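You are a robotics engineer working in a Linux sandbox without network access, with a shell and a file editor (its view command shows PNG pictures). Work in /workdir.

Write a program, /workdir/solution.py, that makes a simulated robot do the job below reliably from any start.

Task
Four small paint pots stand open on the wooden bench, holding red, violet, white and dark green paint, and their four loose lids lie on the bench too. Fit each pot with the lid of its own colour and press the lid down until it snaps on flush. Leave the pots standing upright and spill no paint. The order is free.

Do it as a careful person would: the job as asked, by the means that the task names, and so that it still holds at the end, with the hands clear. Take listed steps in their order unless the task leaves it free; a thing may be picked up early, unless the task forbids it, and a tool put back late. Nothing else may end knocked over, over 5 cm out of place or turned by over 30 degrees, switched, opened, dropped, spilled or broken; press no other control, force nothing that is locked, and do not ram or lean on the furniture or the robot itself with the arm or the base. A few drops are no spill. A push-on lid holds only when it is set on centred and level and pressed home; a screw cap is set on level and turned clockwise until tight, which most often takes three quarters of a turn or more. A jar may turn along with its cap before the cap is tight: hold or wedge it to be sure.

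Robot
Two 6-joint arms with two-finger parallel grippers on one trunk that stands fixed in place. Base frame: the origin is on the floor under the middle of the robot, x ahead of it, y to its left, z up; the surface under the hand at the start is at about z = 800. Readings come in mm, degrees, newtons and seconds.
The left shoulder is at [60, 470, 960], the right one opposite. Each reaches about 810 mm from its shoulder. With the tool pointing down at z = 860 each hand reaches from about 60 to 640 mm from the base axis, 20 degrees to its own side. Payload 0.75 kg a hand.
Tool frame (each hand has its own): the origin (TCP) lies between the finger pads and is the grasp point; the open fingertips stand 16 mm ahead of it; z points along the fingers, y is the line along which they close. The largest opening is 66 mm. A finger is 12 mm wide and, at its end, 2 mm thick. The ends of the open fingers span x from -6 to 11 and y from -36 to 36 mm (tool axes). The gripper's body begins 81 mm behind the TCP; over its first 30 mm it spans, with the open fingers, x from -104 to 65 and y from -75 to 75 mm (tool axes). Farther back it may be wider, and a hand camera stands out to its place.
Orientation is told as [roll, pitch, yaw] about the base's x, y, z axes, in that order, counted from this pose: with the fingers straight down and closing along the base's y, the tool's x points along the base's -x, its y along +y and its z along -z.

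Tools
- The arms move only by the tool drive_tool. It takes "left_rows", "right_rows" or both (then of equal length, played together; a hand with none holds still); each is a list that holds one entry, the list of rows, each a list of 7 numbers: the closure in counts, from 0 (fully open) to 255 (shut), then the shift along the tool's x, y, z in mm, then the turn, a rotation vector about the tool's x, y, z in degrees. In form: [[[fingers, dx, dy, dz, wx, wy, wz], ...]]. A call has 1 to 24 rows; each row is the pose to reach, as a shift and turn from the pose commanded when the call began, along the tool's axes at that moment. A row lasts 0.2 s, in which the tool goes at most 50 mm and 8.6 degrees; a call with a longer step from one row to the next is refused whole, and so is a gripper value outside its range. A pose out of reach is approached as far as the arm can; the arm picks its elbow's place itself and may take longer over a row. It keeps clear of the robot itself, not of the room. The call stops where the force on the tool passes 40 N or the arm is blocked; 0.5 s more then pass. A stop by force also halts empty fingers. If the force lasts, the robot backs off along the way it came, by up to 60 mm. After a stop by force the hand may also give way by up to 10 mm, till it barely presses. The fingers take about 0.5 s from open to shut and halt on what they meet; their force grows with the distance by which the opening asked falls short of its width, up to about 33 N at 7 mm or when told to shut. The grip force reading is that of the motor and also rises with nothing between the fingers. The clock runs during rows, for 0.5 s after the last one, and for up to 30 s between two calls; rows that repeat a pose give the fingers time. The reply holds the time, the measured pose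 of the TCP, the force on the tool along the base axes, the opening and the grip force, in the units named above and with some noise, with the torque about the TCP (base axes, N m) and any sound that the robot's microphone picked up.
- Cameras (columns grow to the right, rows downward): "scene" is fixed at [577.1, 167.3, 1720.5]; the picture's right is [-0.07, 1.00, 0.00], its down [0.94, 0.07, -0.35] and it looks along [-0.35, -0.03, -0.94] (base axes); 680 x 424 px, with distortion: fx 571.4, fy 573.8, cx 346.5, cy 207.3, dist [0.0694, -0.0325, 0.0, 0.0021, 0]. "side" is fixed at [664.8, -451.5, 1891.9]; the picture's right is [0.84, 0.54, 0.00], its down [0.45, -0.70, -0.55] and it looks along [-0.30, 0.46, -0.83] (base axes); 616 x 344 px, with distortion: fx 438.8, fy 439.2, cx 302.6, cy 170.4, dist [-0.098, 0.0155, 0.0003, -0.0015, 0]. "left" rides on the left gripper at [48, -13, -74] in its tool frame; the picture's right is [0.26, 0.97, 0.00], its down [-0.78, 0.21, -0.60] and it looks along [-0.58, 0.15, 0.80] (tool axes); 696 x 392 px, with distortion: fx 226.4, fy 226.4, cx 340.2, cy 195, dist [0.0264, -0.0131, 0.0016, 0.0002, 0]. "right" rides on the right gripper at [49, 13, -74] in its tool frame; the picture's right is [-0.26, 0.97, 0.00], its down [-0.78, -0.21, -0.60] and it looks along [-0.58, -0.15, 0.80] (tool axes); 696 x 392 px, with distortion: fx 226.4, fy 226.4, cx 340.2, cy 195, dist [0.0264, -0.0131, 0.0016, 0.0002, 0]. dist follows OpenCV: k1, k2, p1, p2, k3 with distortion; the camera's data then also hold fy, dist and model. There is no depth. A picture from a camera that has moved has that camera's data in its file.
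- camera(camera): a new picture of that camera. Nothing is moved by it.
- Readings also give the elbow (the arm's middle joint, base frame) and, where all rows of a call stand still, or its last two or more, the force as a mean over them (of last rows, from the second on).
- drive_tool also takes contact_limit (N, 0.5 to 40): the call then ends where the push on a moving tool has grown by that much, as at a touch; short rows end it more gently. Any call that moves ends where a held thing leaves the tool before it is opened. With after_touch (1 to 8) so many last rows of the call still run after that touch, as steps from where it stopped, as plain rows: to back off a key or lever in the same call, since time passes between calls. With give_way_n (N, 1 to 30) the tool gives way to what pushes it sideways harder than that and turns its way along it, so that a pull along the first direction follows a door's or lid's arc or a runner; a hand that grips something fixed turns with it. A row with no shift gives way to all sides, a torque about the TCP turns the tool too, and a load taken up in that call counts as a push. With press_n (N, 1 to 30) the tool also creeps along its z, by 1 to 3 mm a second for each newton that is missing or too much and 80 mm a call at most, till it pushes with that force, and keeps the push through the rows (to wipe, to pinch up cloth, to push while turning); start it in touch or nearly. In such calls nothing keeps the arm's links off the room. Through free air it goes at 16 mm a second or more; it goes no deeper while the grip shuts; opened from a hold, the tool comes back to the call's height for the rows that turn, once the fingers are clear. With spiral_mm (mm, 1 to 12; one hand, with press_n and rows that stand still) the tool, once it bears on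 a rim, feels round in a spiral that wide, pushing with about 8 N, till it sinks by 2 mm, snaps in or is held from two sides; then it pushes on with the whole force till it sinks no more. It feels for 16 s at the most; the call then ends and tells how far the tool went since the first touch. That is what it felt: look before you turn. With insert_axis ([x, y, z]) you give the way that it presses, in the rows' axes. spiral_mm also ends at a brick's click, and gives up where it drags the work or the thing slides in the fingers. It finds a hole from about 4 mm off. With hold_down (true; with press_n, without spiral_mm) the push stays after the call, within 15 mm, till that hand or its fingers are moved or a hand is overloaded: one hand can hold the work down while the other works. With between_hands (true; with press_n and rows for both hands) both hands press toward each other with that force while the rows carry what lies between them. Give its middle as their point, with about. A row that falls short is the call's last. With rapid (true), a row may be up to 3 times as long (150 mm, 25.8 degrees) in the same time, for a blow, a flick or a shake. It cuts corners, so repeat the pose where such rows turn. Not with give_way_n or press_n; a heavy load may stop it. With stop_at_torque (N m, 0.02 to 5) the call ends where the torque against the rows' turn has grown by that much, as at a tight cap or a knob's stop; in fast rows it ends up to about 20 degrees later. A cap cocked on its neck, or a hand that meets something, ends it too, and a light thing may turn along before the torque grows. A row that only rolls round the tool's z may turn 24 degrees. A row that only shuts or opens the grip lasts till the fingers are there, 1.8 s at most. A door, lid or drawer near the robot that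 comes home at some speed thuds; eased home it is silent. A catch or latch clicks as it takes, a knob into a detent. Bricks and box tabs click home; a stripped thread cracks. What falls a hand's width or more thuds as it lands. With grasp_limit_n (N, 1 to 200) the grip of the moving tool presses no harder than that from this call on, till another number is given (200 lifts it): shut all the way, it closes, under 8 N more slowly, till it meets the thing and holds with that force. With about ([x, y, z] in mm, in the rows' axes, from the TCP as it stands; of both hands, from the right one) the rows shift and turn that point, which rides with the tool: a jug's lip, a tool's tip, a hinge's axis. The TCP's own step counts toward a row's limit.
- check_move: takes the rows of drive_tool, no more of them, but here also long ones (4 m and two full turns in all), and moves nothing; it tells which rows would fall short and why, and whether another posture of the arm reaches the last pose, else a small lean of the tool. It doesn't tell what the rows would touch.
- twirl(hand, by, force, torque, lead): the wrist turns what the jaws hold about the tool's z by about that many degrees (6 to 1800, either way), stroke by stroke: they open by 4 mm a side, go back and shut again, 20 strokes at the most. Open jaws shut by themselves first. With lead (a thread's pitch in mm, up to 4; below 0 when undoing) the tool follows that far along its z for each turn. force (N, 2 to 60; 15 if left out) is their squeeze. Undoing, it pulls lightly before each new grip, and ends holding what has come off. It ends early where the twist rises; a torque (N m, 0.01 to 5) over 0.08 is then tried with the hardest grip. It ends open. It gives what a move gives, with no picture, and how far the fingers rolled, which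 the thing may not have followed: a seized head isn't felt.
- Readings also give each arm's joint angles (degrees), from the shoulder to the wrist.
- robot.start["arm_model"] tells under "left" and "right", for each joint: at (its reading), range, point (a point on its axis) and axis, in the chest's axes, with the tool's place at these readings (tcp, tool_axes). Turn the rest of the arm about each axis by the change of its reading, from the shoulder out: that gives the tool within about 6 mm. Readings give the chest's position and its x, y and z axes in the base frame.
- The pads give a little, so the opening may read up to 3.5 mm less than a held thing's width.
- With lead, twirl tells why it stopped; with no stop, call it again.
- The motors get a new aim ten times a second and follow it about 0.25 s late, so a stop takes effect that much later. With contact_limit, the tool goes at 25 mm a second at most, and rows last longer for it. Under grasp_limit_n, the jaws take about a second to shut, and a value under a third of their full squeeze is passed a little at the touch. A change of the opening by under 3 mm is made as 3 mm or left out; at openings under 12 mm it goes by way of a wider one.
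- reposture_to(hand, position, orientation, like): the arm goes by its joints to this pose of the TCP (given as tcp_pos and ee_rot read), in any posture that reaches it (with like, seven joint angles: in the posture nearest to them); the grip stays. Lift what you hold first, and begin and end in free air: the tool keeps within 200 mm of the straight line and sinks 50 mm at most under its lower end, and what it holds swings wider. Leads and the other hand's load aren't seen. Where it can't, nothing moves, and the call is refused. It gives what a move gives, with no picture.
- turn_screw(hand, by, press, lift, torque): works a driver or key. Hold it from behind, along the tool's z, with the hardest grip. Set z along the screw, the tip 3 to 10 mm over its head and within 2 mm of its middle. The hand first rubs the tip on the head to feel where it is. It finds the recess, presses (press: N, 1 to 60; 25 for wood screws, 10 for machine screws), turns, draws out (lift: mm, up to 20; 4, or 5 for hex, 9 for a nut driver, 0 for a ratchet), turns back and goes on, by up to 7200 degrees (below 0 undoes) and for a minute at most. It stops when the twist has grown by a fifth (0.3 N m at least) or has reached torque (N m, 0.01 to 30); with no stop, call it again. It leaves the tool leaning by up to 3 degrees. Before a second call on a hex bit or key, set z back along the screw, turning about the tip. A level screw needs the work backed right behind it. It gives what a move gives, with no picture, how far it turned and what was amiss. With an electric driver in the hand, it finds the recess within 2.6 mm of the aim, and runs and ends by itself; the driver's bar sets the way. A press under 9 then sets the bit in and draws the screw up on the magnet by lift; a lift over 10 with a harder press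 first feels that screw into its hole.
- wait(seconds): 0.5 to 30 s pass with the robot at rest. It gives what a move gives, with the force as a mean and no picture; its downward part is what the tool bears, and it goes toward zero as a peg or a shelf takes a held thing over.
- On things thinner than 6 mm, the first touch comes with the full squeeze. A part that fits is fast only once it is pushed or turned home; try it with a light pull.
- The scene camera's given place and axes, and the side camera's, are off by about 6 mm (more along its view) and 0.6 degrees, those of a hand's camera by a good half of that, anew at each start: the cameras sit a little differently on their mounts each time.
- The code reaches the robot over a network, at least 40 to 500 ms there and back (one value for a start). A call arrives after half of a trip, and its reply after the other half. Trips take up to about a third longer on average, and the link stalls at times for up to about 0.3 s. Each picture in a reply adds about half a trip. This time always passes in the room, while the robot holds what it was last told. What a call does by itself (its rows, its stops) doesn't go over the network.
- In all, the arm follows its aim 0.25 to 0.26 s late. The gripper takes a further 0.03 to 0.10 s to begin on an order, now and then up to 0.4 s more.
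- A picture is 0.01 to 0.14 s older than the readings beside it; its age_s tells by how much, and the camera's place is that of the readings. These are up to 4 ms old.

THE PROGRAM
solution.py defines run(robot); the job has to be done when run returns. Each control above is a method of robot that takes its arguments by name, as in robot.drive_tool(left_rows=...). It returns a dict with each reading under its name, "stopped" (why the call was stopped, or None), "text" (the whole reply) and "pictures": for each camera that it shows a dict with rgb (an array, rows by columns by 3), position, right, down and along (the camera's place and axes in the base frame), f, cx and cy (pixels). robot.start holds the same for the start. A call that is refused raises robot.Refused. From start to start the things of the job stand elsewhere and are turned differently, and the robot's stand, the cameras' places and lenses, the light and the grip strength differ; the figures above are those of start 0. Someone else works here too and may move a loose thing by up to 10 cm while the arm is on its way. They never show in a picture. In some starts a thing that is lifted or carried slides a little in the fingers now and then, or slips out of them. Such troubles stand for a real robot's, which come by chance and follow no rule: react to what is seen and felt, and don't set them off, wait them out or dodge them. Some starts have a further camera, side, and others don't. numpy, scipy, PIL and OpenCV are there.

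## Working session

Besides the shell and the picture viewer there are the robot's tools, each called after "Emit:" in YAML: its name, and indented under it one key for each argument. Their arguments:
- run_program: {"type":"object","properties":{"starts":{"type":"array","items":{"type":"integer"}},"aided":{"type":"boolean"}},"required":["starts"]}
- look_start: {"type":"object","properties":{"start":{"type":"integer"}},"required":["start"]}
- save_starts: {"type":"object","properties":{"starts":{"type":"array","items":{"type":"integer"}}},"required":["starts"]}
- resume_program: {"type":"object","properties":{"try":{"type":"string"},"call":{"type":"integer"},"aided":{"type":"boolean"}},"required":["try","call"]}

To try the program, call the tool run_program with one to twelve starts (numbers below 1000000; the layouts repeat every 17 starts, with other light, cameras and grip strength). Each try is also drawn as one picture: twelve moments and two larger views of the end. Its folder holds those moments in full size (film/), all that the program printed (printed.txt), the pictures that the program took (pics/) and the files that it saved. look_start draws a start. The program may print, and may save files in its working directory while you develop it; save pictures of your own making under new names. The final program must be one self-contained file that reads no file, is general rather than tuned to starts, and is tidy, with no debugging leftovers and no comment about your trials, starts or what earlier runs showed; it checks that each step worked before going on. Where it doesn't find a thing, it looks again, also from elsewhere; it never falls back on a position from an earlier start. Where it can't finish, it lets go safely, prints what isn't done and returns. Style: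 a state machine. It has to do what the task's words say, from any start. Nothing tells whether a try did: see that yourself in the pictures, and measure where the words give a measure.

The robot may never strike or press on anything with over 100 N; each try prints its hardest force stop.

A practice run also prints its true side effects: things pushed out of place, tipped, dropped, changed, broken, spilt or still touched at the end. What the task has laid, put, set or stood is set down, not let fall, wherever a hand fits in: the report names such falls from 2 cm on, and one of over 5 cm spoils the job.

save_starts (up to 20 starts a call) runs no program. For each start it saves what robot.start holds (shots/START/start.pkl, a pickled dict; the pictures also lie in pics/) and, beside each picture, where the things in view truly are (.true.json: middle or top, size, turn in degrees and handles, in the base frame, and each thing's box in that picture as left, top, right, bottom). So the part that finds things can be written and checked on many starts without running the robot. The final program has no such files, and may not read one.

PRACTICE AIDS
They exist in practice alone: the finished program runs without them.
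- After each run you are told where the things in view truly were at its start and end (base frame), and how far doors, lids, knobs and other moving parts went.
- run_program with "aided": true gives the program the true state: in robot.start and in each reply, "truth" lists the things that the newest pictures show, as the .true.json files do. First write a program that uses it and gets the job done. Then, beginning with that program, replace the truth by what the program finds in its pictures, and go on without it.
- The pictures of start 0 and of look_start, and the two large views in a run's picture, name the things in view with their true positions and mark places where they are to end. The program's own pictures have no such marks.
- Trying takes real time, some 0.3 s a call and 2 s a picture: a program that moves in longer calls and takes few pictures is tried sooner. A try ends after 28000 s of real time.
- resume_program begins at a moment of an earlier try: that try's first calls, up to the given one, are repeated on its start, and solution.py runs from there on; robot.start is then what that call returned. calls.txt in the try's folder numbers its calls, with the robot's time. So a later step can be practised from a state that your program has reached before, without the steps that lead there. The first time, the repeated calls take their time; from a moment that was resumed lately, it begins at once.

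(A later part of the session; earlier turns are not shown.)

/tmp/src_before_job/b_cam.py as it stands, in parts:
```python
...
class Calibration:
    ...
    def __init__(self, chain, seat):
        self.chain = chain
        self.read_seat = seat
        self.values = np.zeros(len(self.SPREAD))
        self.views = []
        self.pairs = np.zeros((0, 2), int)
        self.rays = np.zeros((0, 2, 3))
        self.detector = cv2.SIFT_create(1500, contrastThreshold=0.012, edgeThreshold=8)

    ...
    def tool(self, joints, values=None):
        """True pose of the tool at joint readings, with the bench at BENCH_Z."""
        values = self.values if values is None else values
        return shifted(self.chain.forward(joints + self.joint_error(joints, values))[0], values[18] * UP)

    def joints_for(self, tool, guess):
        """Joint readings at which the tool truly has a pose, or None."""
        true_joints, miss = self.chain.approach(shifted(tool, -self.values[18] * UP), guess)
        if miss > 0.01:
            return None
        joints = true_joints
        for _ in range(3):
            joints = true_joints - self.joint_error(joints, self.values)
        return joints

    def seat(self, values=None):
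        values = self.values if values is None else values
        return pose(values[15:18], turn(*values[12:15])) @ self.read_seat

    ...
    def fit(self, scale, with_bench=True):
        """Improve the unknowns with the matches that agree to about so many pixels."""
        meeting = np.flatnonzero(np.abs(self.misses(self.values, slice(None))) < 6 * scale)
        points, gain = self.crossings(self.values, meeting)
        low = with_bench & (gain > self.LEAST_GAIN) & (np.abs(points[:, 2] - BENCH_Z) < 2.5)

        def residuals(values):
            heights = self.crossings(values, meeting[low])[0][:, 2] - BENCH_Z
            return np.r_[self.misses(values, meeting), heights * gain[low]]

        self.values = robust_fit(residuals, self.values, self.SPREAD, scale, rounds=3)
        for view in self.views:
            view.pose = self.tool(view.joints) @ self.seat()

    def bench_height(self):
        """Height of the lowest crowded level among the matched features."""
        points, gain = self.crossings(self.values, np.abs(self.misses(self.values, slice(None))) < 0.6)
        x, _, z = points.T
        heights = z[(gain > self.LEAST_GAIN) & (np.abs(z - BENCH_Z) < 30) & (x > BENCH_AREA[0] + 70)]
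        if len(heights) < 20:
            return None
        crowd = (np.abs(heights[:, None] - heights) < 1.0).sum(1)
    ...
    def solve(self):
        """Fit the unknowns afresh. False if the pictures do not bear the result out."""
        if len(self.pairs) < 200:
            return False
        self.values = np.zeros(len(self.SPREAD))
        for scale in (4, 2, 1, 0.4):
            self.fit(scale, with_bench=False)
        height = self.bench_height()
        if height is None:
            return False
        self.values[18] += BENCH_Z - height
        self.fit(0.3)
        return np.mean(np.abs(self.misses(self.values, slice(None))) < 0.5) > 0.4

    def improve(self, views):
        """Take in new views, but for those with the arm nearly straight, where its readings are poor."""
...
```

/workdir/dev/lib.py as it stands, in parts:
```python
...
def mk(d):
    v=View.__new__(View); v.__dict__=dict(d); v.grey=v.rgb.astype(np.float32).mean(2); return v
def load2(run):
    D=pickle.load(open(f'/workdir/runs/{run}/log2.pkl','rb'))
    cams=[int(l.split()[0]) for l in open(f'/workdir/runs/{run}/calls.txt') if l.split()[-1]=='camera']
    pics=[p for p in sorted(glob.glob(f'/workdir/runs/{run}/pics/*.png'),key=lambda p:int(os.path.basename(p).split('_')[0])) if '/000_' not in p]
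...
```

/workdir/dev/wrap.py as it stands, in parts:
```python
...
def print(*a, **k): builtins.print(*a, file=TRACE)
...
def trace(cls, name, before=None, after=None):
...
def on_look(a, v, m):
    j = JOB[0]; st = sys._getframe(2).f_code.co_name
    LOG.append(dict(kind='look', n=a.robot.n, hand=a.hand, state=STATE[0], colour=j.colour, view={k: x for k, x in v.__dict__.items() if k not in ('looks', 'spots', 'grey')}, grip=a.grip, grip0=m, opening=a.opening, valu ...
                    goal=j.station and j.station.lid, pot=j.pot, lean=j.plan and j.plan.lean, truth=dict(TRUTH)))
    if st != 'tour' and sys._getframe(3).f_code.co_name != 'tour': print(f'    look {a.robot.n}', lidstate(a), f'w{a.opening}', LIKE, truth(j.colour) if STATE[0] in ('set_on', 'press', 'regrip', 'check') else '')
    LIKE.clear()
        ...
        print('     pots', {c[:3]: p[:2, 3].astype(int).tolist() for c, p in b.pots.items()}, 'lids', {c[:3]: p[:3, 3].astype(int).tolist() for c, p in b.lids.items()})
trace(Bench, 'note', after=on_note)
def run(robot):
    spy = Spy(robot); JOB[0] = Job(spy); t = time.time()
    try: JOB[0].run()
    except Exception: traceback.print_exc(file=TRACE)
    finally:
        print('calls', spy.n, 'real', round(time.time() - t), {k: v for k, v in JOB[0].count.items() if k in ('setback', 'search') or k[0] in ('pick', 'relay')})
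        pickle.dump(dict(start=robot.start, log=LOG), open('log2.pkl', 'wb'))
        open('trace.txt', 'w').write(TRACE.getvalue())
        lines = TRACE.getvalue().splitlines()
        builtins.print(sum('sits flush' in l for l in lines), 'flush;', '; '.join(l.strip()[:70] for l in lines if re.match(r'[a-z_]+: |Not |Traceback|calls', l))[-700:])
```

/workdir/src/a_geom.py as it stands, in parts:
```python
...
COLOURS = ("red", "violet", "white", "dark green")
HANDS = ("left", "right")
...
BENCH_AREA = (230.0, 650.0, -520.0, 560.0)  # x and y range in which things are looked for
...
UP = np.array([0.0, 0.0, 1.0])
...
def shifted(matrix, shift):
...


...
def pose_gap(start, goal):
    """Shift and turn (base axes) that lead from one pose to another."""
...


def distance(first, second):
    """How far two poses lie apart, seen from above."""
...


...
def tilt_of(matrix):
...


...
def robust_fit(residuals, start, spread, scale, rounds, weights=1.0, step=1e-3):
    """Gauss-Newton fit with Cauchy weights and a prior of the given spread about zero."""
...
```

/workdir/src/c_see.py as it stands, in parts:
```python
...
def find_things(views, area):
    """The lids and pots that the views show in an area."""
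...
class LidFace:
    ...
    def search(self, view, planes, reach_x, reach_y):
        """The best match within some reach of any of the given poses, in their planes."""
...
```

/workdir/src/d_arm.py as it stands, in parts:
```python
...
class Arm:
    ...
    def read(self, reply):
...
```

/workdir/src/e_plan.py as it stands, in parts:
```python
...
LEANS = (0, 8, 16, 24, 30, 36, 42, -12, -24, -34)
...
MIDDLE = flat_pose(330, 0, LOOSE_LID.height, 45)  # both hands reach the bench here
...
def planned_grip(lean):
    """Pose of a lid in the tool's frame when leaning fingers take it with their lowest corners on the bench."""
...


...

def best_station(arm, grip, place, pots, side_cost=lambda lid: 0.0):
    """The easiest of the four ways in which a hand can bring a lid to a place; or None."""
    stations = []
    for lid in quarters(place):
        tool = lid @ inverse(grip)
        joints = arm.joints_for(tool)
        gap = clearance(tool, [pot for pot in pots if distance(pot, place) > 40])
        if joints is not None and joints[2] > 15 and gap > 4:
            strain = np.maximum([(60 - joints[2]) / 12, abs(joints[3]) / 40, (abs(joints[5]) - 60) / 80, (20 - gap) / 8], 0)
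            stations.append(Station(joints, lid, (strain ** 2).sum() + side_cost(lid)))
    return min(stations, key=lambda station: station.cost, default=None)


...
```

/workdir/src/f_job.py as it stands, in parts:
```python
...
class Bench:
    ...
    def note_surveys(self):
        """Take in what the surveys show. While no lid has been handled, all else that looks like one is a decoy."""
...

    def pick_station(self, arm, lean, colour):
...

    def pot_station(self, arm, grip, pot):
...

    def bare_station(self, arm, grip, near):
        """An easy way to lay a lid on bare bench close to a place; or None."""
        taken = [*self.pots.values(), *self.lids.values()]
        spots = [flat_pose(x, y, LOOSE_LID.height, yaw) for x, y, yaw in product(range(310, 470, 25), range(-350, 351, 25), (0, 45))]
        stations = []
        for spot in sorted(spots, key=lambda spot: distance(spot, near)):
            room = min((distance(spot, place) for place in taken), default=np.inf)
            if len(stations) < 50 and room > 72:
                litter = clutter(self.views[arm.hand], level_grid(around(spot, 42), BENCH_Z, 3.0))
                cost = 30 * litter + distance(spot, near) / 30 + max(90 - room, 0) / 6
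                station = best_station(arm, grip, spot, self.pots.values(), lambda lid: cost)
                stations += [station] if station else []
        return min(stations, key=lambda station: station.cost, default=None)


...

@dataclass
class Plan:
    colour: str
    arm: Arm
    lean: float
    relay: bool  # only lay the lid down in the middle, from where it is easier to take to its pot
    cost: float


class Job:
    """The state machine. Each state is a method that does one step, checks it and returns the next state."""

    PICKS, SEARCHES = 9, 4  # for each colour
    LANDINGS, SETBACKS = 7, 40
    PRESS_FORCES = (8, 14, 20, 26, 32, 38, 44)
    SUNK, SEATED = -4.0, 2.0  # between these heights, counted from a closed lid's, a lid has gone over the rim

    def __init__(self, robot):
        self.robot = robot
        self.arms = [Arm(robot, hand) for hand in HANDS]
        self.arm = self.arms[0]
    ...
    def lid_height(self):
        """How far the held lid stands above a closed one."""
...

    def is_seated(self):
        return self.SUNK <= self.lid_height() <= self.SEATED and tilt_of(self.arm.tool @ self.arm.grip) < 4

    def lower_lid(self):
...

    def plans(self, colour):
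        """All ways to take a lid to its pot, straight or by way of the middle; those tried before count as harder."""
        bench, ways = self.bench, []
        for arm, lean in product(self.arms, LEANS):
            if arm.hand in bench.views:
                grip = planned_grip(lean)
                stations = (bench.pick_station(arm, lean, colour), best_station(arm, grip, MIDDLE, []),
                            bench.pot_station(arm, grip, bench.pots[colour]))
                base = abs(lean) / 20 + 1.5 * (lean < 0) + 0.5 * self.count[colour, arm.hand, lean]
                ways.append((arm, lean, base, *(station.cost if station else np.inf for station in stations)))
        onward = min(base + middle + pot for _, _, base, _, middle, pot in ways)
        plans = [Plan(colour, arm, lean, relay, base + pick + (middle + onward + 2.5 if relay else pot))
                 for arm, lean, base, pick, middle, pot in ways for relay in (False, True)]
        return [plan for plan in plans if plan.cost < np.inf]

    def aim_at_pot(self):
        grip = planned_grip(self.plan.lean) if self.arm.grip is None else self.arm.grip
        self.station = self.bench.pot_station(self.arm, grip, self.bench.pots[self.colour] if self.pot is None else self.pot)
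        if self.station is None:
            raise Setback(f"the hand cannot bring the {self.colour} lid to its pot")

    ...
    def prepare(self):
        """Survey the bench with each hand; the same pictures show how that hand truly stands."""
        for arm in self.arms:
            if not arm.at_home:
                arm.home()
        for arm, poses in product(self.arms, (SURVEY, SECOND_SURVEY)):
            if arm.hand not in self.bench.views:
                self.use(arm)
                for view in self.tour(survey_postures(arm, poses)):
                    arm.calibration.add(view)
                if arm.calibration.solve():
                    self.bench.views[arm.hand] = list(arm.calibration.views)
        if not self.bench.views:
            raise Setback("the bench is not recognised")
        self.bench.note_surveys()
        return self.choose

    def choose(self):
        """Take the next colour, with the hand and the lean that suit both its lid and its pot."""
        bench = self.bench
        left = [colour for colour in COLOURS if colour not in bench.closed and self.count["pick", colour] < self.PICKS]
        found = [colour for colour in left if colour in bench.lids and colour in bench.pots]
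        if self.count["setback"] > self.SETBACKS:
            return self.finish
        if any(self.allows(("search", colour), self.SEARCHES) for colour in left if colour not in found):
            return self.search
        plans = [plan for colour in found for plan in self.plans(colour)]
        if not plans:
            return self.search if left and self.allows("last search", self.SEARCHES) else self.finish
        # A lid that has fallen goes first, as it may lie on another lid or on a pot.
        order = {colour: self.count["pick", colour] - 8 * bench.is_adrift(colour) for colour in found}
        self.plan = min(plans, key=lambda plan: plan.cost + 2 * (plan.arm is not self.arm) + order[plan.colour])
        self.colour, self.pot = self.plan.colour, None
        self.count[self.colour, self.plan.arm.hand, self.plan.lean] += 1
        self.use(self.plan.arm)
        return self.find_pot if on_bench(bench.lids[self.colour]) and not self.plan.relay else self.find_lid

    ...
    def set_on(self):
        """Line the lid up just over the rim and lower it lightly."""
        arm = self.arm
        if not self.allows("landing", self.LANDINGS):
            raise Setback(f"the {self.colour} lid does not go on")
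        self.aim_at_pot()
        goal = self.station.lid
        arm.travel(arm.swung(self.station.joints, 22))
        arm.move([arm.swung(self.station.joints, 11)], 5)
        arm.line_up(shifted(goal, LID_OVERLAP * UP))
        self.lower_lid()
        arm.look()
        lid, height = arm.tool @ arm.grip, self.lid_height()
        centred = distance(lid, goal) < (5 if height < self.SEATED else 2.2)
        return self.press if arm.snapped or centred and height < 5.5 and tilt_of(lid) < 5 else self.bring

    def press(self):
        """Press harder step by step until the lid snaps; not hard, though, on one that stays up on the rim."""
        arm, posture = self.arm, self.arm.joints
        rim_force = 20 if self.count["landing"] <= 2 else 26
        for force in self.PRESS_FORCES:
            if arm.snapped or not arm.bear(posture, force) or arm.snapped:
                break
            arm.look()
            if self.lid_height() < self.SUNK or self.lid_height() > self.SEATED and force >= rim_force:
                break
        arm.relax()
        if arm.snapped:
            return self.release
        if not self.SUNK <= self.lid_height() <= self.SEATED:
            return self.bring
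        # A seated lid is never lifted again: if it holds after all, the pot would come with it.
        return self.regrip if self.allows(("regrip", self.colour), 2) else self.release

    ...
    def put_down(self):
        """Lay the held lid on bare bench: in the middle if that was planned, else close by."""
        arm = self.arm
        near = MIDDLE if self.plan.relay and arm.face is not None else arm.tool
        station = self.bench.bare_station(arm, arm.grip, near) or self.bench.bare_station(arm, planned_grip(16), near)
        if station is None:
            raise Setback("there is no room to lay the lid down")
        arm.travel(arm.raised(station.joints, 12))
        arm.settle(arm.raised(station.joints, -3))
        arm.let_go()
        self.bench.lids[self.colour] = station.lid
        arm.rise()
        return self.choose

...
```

```bash
cd /workdir/dev; cat > t48.py <<'EOF'
import re,glob,sys,numpy as np
np.set_printoptions(precision=1,suppress=True,linewidth=200)
def vec(s): return np.array(s.split(),float)
rows=[]
for r in sys.argv[1:]:
  for d in sorted(glob.glob(f'/workdir/runs/{r}_*')):
    f=glob.glob(d+'/trace.txt') or glob.glob(d+'/printed.txt')
    if not f: continue
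    L=open(f[0]).read().splitlines()
    for i,l in enumerate(L):
        if re.match(r'\[\d+\] press',l):
            j=i+1
            while j<len(L) and not L[j].startswith('['): j+=1
            looks=[vec(m.group(1)) for x in L[i-1:j] for m in [re.search(r'lid-goal \[([^]]*)\]',x)] if m]
            F=[int(m.group(1)) for x in L[i:j] for m in [re.search(r'bear (\d+)',x)] if m]
            ok=any('heard' in x for x in L[i-3:j])
            a=np.array(looks)
            if len(a): rows.append((ok,d.split('/')[-1],l[:46],max(F or [0]),np.hypot(a[0,0],a[0,1]),a[0,2],np.hypot(a[:,0],a[:,1]).max(),np.hypot(a[:,3],a[:,4]).max(),a[-1,2]))
print(len(rows),'presses',sum(r[0] for r in rows),'snapped; forces',np.unique([r[3] for r in rows if r[0]],return_counts=True))
print('ok run state F off0 z0 maxoff maxtilt zlast')
for r in rows:
    if not r[0] or r[7]>2.2 or r[6]>2.5 or r[3]>20: print(r[0],r[1],r[2],r[3],np.array(r[4:]))
EOF
python3 t48.py 022 023 024 025
```

```text
99 presses 96 snapped; forces (array([ 8, 14, 20, 26]), array([ 4, 41, 43,  8]))
ok run state F off0 z0 maxoff maxtilt zlast
False 022_start0 [347] press red left (8, 0.4, '')  20 [0.4 2.9 1.  1.  2.2]
True 022_start0 [461] press violet left (8, 0.7, '')  26 [ 0.7  1.7  2.4  1.  -0.9]
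False 022_start2 [330] press violet left (8, 0.7, '')  44 [ 0.9  3.   4.3  2.  -0.7]
True 023_start10 [205] press dark green right (16, 1.9, '')  26 [0.4 0.8 0.5 0.5 0.7]
True 023_start11 [218] press dark green right (0, 0.0, '')  26 [0.5 0.2 0.5 4.5 0.8]
True 024_start12 [137] press white right (16, 2.0, '')  14 [0.7 4.5 0.8 2.7 4.3]
True 024_start12 [242] press violet left (8, 1.0, '')  26 [ 1.   0.3  2.3  3.  -0.5]
True 024_start14 [105] press white right (8, 1.2, '')  14 [0.6 1.1 0.7 2.2 0.6]
True 024_start16 [148] press red left (0, 0.4, '')  14 [1.2 1.4 1.3 4.5 0.3]
True 024_start24 [210] press dark green left (36, 4.8, '')  14 [1.1 1.  2.1 2.6 0.1]
True 024_start8 [156] press white right (8, 0.7, '')  20 [0.3 4.1 0.9 3.9 1. ]
True 025_start51 [155] press red left (0, 0.3, '')  26 [0.6 3.2 1.1 0.6 0.3]
True 025_start51 [237] press dark green right (0, 0.0, '')  14 [1.3 1.2 1.5 3.2 0.2]
True 025_start51 [288] press white right (24, 2.4, '')  8 [ 0.5 -0.1  0.5  2.6 -0.1]
True 025_start54 [105] press dark green right (0, 0.4, '')  26 [0.9 0.9 1.4 0.4 0.2]
True 025_start54 [226] press red left (0, 0.5, '')  14 [0.8 0.8 0.8 2.9 0.1]
True 025_start57 [100] press dark green right (0, 0.2, '')  26 [0.3 4.1 0.7 0.3 0.9]
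True 025_start58 [162] press violet left (0, 1.4, '')  26 [0.9 3.3 1.2 0.9 0.5]
True 025_start61 [169] press red left (8, 3.7, '')  20 [ 0.3  0.7  0.5  2.8 -0.7]
False 025_start61 [327] press white right (30, 4.2, '')  26 [1.1 4.1 7.2 6.4 2.5]
True 025_start61 [384] press white right (36, 2.3, '')  20 [0.4 3.6 2.7 0.9 0.7]
```

```bash
cd /workdir; python3 - <<'EOF'
def rep(a,b):
    global s
    assert s.count(a)==1,(s.count(a),a); s=s.replace(a,b)
p='/workdir/src/b_cam.py'; s=open(p).read()
rep('''        self.values = np.zeros(len(self.SPREAD))
        self.views = []
''','''        self.values = np.zeros(len(self.SPREAD))
        self.shift = np.zeros(3)  # along the bench, which a hand's own pictures cannot tell
        self.views = []
''')
rep('''joints, values))[0], values[18] * UP)''','''joints, values))[0], self.shift + values[18] * UP)''')
rep('''shifted(tool, -self.values[18] * UP)''','''shifted(tool, -self.shift - self.values[18] * UP)''')
rep('''        self.values = robust_fit(residuals, self.values, self.SPREAD, scale, rounds=3)
        for view in self.views:
            view.pose = self.tool(view.joints) @ self.seat()
''','''        self.values = robust_fit(residuals, self.values, self.SPREAD, scale, rounds=3)
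        self.place(self.views)

    def place(self, views):
        for view in views:
            view.pose = self.tool(view.joints) @ self.seat()

    def move_by(self, shift):
        self.shift = self.shift + shift
        self.place(self.views)
''')
rep('''        self.fit(0.3)
        for view in views:
            view.pose = self.tool(view.joints) @ self.seat()
''','''        self.fit(0.3)
        self.place(views)
''')
open(p,'w').write(s)

p='/workdir/src/e_plan.py'; s=open(p).read()
rep('''def best_station(arm''','''@dataclass
class Plan:
    """How a lid is to be taken, and how awkward that is."""
    colour: str
    arm: Arm
    lean: float
    cost: float
    relay: bool = False  # only lay the lid down in the middle, from where it is easier to take to its pot


def cost_of(station):
    return np.inf if station is None else station.cost


def best_station(arm''')
open(p,'w').write(s)

p='/workdir/src/f_job.py'; s=open(p).read()
rep(s[s.index('@dataclass\nclass Plan'):s.index('class Job:')],'')
rep('''    def bare_station(self, arm, grip, near):
        """An easy way to lay a lid on bare bench close to a place; or None."""
        taken = [*self.pots.values(), *self.lids.values()]
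''','''    def bare_station(self, arm, grip, near, onward):
        """An easy way to lay a lid on bare bench close to a place, where it suits an onward plan; or None."""
        pots = list(self.pots.values())
        taken = pots + list(self.lids.values())
''')
rep('''                cost = 30 * litter + distance(spot, near) / 30 + max(90 - room, 0) / 6
                station = best_station(arm, grip, spot, self.pots.values(), lambda lid: cost)
''','''                pickup = min(cost_of(best_station(onward.arm, planned_grip(onward.lean), spot, pots)), 20)
                cost = 30 * litter + 2 * pickup + distance(spot, near) / 30 + max(90 - room, 0) / 6
                station = best_station(arm, grip, spot, pots, lambda lid: cost)
''')
rep(s[s.index('    def plans(self'):s.index('    def aim_at_pot')],'''    def ways(self, colour):
        """Each hand at each lean; a way that has been tried on this lid counts as harder."""
        return [Plan(colour, arm, lean, abs(lean) / 20 + 1.5 * (lean < 0) + 0.5 * self.count[colour, arm.hand, lean])
                for arm, lean in product(self.arms, LEANS) if arm.hand in self.bench.views]

    def delivery_cost(self, way):
        return cost_of(self.bench.pot_station(way.arm, planned_grip(way.lean), self.bench.pots[way.colour]))

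    def onward_plan(self, colour):
        """The easiest way to take a lid from the middle to its pot."""
        plans = self.ways(colour)
        for plan in plans:
            plan.cost += cost_of(best_station(plan.arm, planned_grip(plan.lean), MIDDLE, [])) + self.delivery_cost(plan)
        return min(plans, key=lambda plan: plan.cost)

    def plans(self, colour):
        """All ways to take a lid to its pot, straight or by way of the middle."""
        relay = self.onward_plan(colour).cost + 2.5 + 2 * self.count["relay", colour]
        plans = []
        for way in self.ways(colour):
            pick = way.cost + cost_of(self.bench.pick_station(way.arm, way.lean, colour))
            plans += [replace(way, cost=pick + self.delivery_cost(way)), replace(way, cost=pick + relay, relay=True)]
        return [plan for plan in plans if plan.cost < np.inf]

    def align_hands(self):
        """Make the hands agree on where the things stand that they have both seen."""
        left, right = (find_things(self.bench.views.get(hand, []), BENCH_AREA) for hand in HANDS)
        gaps = [pose_gap(first.place, second.place)[:3] for first, second in product(left, right)
                if (first.shape, first.colour) == (second.shape, second.colour) and distance(first.place, second.place) < 45]
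        for arm in self.arms if gaps else []:
            arm.calibration.move_by(arm.side * np.median(gaps, 0) / 2)

''')
rep('''        self.bench.note_surveys()
        return self.choose

    def choose''','''        self.align_hands()
        self.bench.note_surveys()
        return self.choose

    def choose''')
rep('''        self.count[self.colour, self.plan.arm.hand, self.plan.lean] += 1
''','''        self.count[self.colour, self.plan.arm.hand, self.plan.lean] += 1
        self.count["relay", self.colour] += self.plan.relay
''')
rep('''        """Lay the held lid on bare bench: in the middle if that was planned, else close by."""
        arm = self.arm
        near = MIDDLE if self.plan.relay and arm.face is not None else arm.tool
        station = self.bench.bare_station(arm, arm.grip, near) or self.bench.bare_station(arm, planned_grip(16), near)
''','''        """Lay the held lid on bare bench: close by if this hand is to take it up again, else in the middle."""
        arm, bench = self.arm, self.bench
        onward = self.onward_plan(self.colour) if self.colour in bench.pots else self.plan
        near = arm.tool if onward.arm is arm and not self.plan.relay else MIDDLE
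        station = bench.bare_station(arm, arm.grip, near, onward) or bench.bare_station(arm, planned_grip(16), near, onward)
''')
rep('''        self.bench.lids[self.colour] = station.lid
''','''        bench.lids[self.colour] = station.lid
''')
rep('PICKS, SEARCHES = 9, 4','PICKS, SEARCHES = 14, 4')
rep('''        return self.SUNK <= self.lid_height() <= self.SEATED and tilt_of(self.arm.tool @ self.arm.grip) < 4
''','''        return self.SUNK <= self.lid_height() <= self.SEATED and not self.is_cocked()
''')
rep('''    def is_seated(self):''','''    def is_cocked(self):
        return tilt_of(self.arm.tool @ self.arm.grip) > 5.5

    def is_seated(self):''')
rep('''            if self.lid_height() < self.SUNK or self.lid_height() > self.SEATED and force >= rim_force:
                break''','''            if self.is_cocked() or self.lid_height() < self.SUNK or self.lid_height() > self.SEATED and force >= rim_force:
                break''')
rep('''        if not self.SUNK <= self.lid_height() <= self.SEATED:
            return self.bring
''','''        if not self.is_seated():
            return self.bring
''')
rep('centred and height < 5.5 and tilt_of(lid) < 5 else','centred and height < 5.5 and not self.is_cocked() else')
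rep('''not hard, though, on one that stays up on the rim."""''','''not hard, though, on one that tips or stays up on the rim."""''')
open(p,'w').write(s)
p='/workdir/dev/wrap.py'; s=open(p).read()
rep("""trace(Bench, 'note', after=on_note)""","""trace(Bench, 'note', after=on_note)
trace(Calibration, 'move_by', after=lambda c, r, m, shift: print('     shift', shift))
trace(Bench, 'bare_station', after=lambda b, r, m, *a: print('     bare', r and (r.lid[:2, 3], round(r.cost, 1)), a[3].arm.hand, a[3].lean))""")
rep("values=a.calibration.values.copy(),","values=a.calibration.values.copy(), shift=a.calibration.shift,")
rep("""re.match(r'[a-z_]+: |Not |Traceback|calls', l))[-700:])""","""re.match(r'[a-z_]+: |Not |Traceback', l))[-700:])""")
open(p,'w').write(s)
EOF
dev/mk.sh dev/wrap.py
cd dev; cat > t49.py <<'EOF'
from lib import *
import types
# rebuild a job from a run's survey; test alignment, plans and relay spots offline
def mkjob(run):
    D=load2(run); L=[e for e in D['log'] if e['kind']=='look']
    J=Job(types.SimpleNamespace(start=D['start']))
    for a in J.arms:
        g=[e for e in L if e['state']=='prepare' and e['hand']==a.hand]; nx=[e for e in L if e['hand']==a.hand and e['n']>g[-1]['n']]
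        a.calibration.values=nx[0]['values']; V=[mk(e['view']) for e in g]; a.calibration.views=V; a.calibration.place(V); J.bench.views[a.hand]=list(V); a.last_view=V[-1]
    return J,g[-1]['truth'],L
if __name__=='__main__':
  for run in sys.argv[1:]:
    J,T,L=mkjob(run); t=time.time(); J.align_hands(); t1=time.time()-t
    l,r=(find_things(J.bench.views[h],BENCH_AREA) for h in HANDS)
    print(run,J.arms[0].calibration.shift,f'{t1:.1f}s',[round(distance(a.place,b.place)) for a in l for b in r if distance(a.place,b.place)<45])
    J.bench.note_surveys()
    t=time.time(); P=[min(J.plans(c),key=lambda p:p.cost) for c in COLOURS]; print('   ',[(p.colour[:3],p.arm.hand[0],p.lean,round(float(p.cost),1),p.relay) for p in P],f'{time.time()-t:.1f}s')
    for p in P:
        if p.relay:
            t=time.time(); o=J.onward_plan(p.colour); old=J.bench.lids.pop(p.colour); s=J.bench.bare_station(p.arm,planned_grip(p.lean),MIDDLE,o); J.bench.lids[p.colour]=s.lid; J.count['relay',p.colour]+=1
            q=min(J.plans(p.colour),key=lambda p:p.cost); print('      relay',p.colour,s.lid[:2,3],round(s.cost,1),'->',q.arm.hand,q.lean,round(q.cost,1),q.relay,f'{time.time()-t:.1f}s'); J.bench.lids[p.colour]=old
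EOF
python3 t49.py 025_start50 025_start54 025_start55 025_start58 025_start61 025_start62
```

```text
025_start50 [7.25 2.75 0.  ] 15.1s [3, 1, 1, 1]
    [('red', 'l', 0, 0.4, False), ('vio', 'l', 0, 0.5, False), ('whi', 'r', 0, 3.1, True), ('dar', 'r', 16, 1.6, False)] 5.9s
      relay white [310. -25.] 5.0 -> left 0 0.1 False 4.5s
025_start54 [-13.5   3.5   0. ] 11.7s [2, 1, 2]
    [('red', 'l', 0, 0.9, False), ('vio', 'l', 8, 0.5, False), ('whi', 'r', 8, 2.8, False), ('dar', 'r', 0, 0.0, False)] 5.5s
025_start55 [-5.  -0.5  0. ] 13.4s [2, 1, 1, 0]
    [('red', 'l', 0, 1.0, False), ('vio', 'l', 0, 1.3, False), ('whi', 'r', 0, 2.9, True), ('dar', 'r', 0, 0.0, False)] 7.2s
      relay white [310.  25.] 3.8 -> left 8 0.4 False 4.5s
025_start58 [ 6.  -4.5  0. ] 12.0s [0, 1, 1, 3, 4, 17]
    [('red', 'l', 0, 0.3, False), ('vio', 'l', 0, 1.3, False), ('whi', 'r', 0, 4.5, True), ('dar', 'l', 30, 4.3, False)] 6.1s
      relay white [335.   0.] 0.2 -> left 16 1.1 False 4.2s
025_start61 [0.5 2.  0. ] 11.8s [0, 1, 1, 44, 0]
    [('red', 'l', 0, 0.0, False), ('vio', 'l', 0, 0.8, False), ('whi', 'r', 30, 3.8, False), ('dar', 'r', 24, 2.1, False)] 6.2s
025_start62 [-1.5  2.   0. ] 14.7s [4, 3, 1]
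    [('red', 'l', 0, 0.3, False), ('vio', 'l', 0, 0.1, False), ('whi', 'r', 0, 5.1, True), ('dar', 'r', 8, 3.0, False)] 7.8s
      relay white [310. -25.] 2.2 -> right 24 1.6 False 5.3s
```

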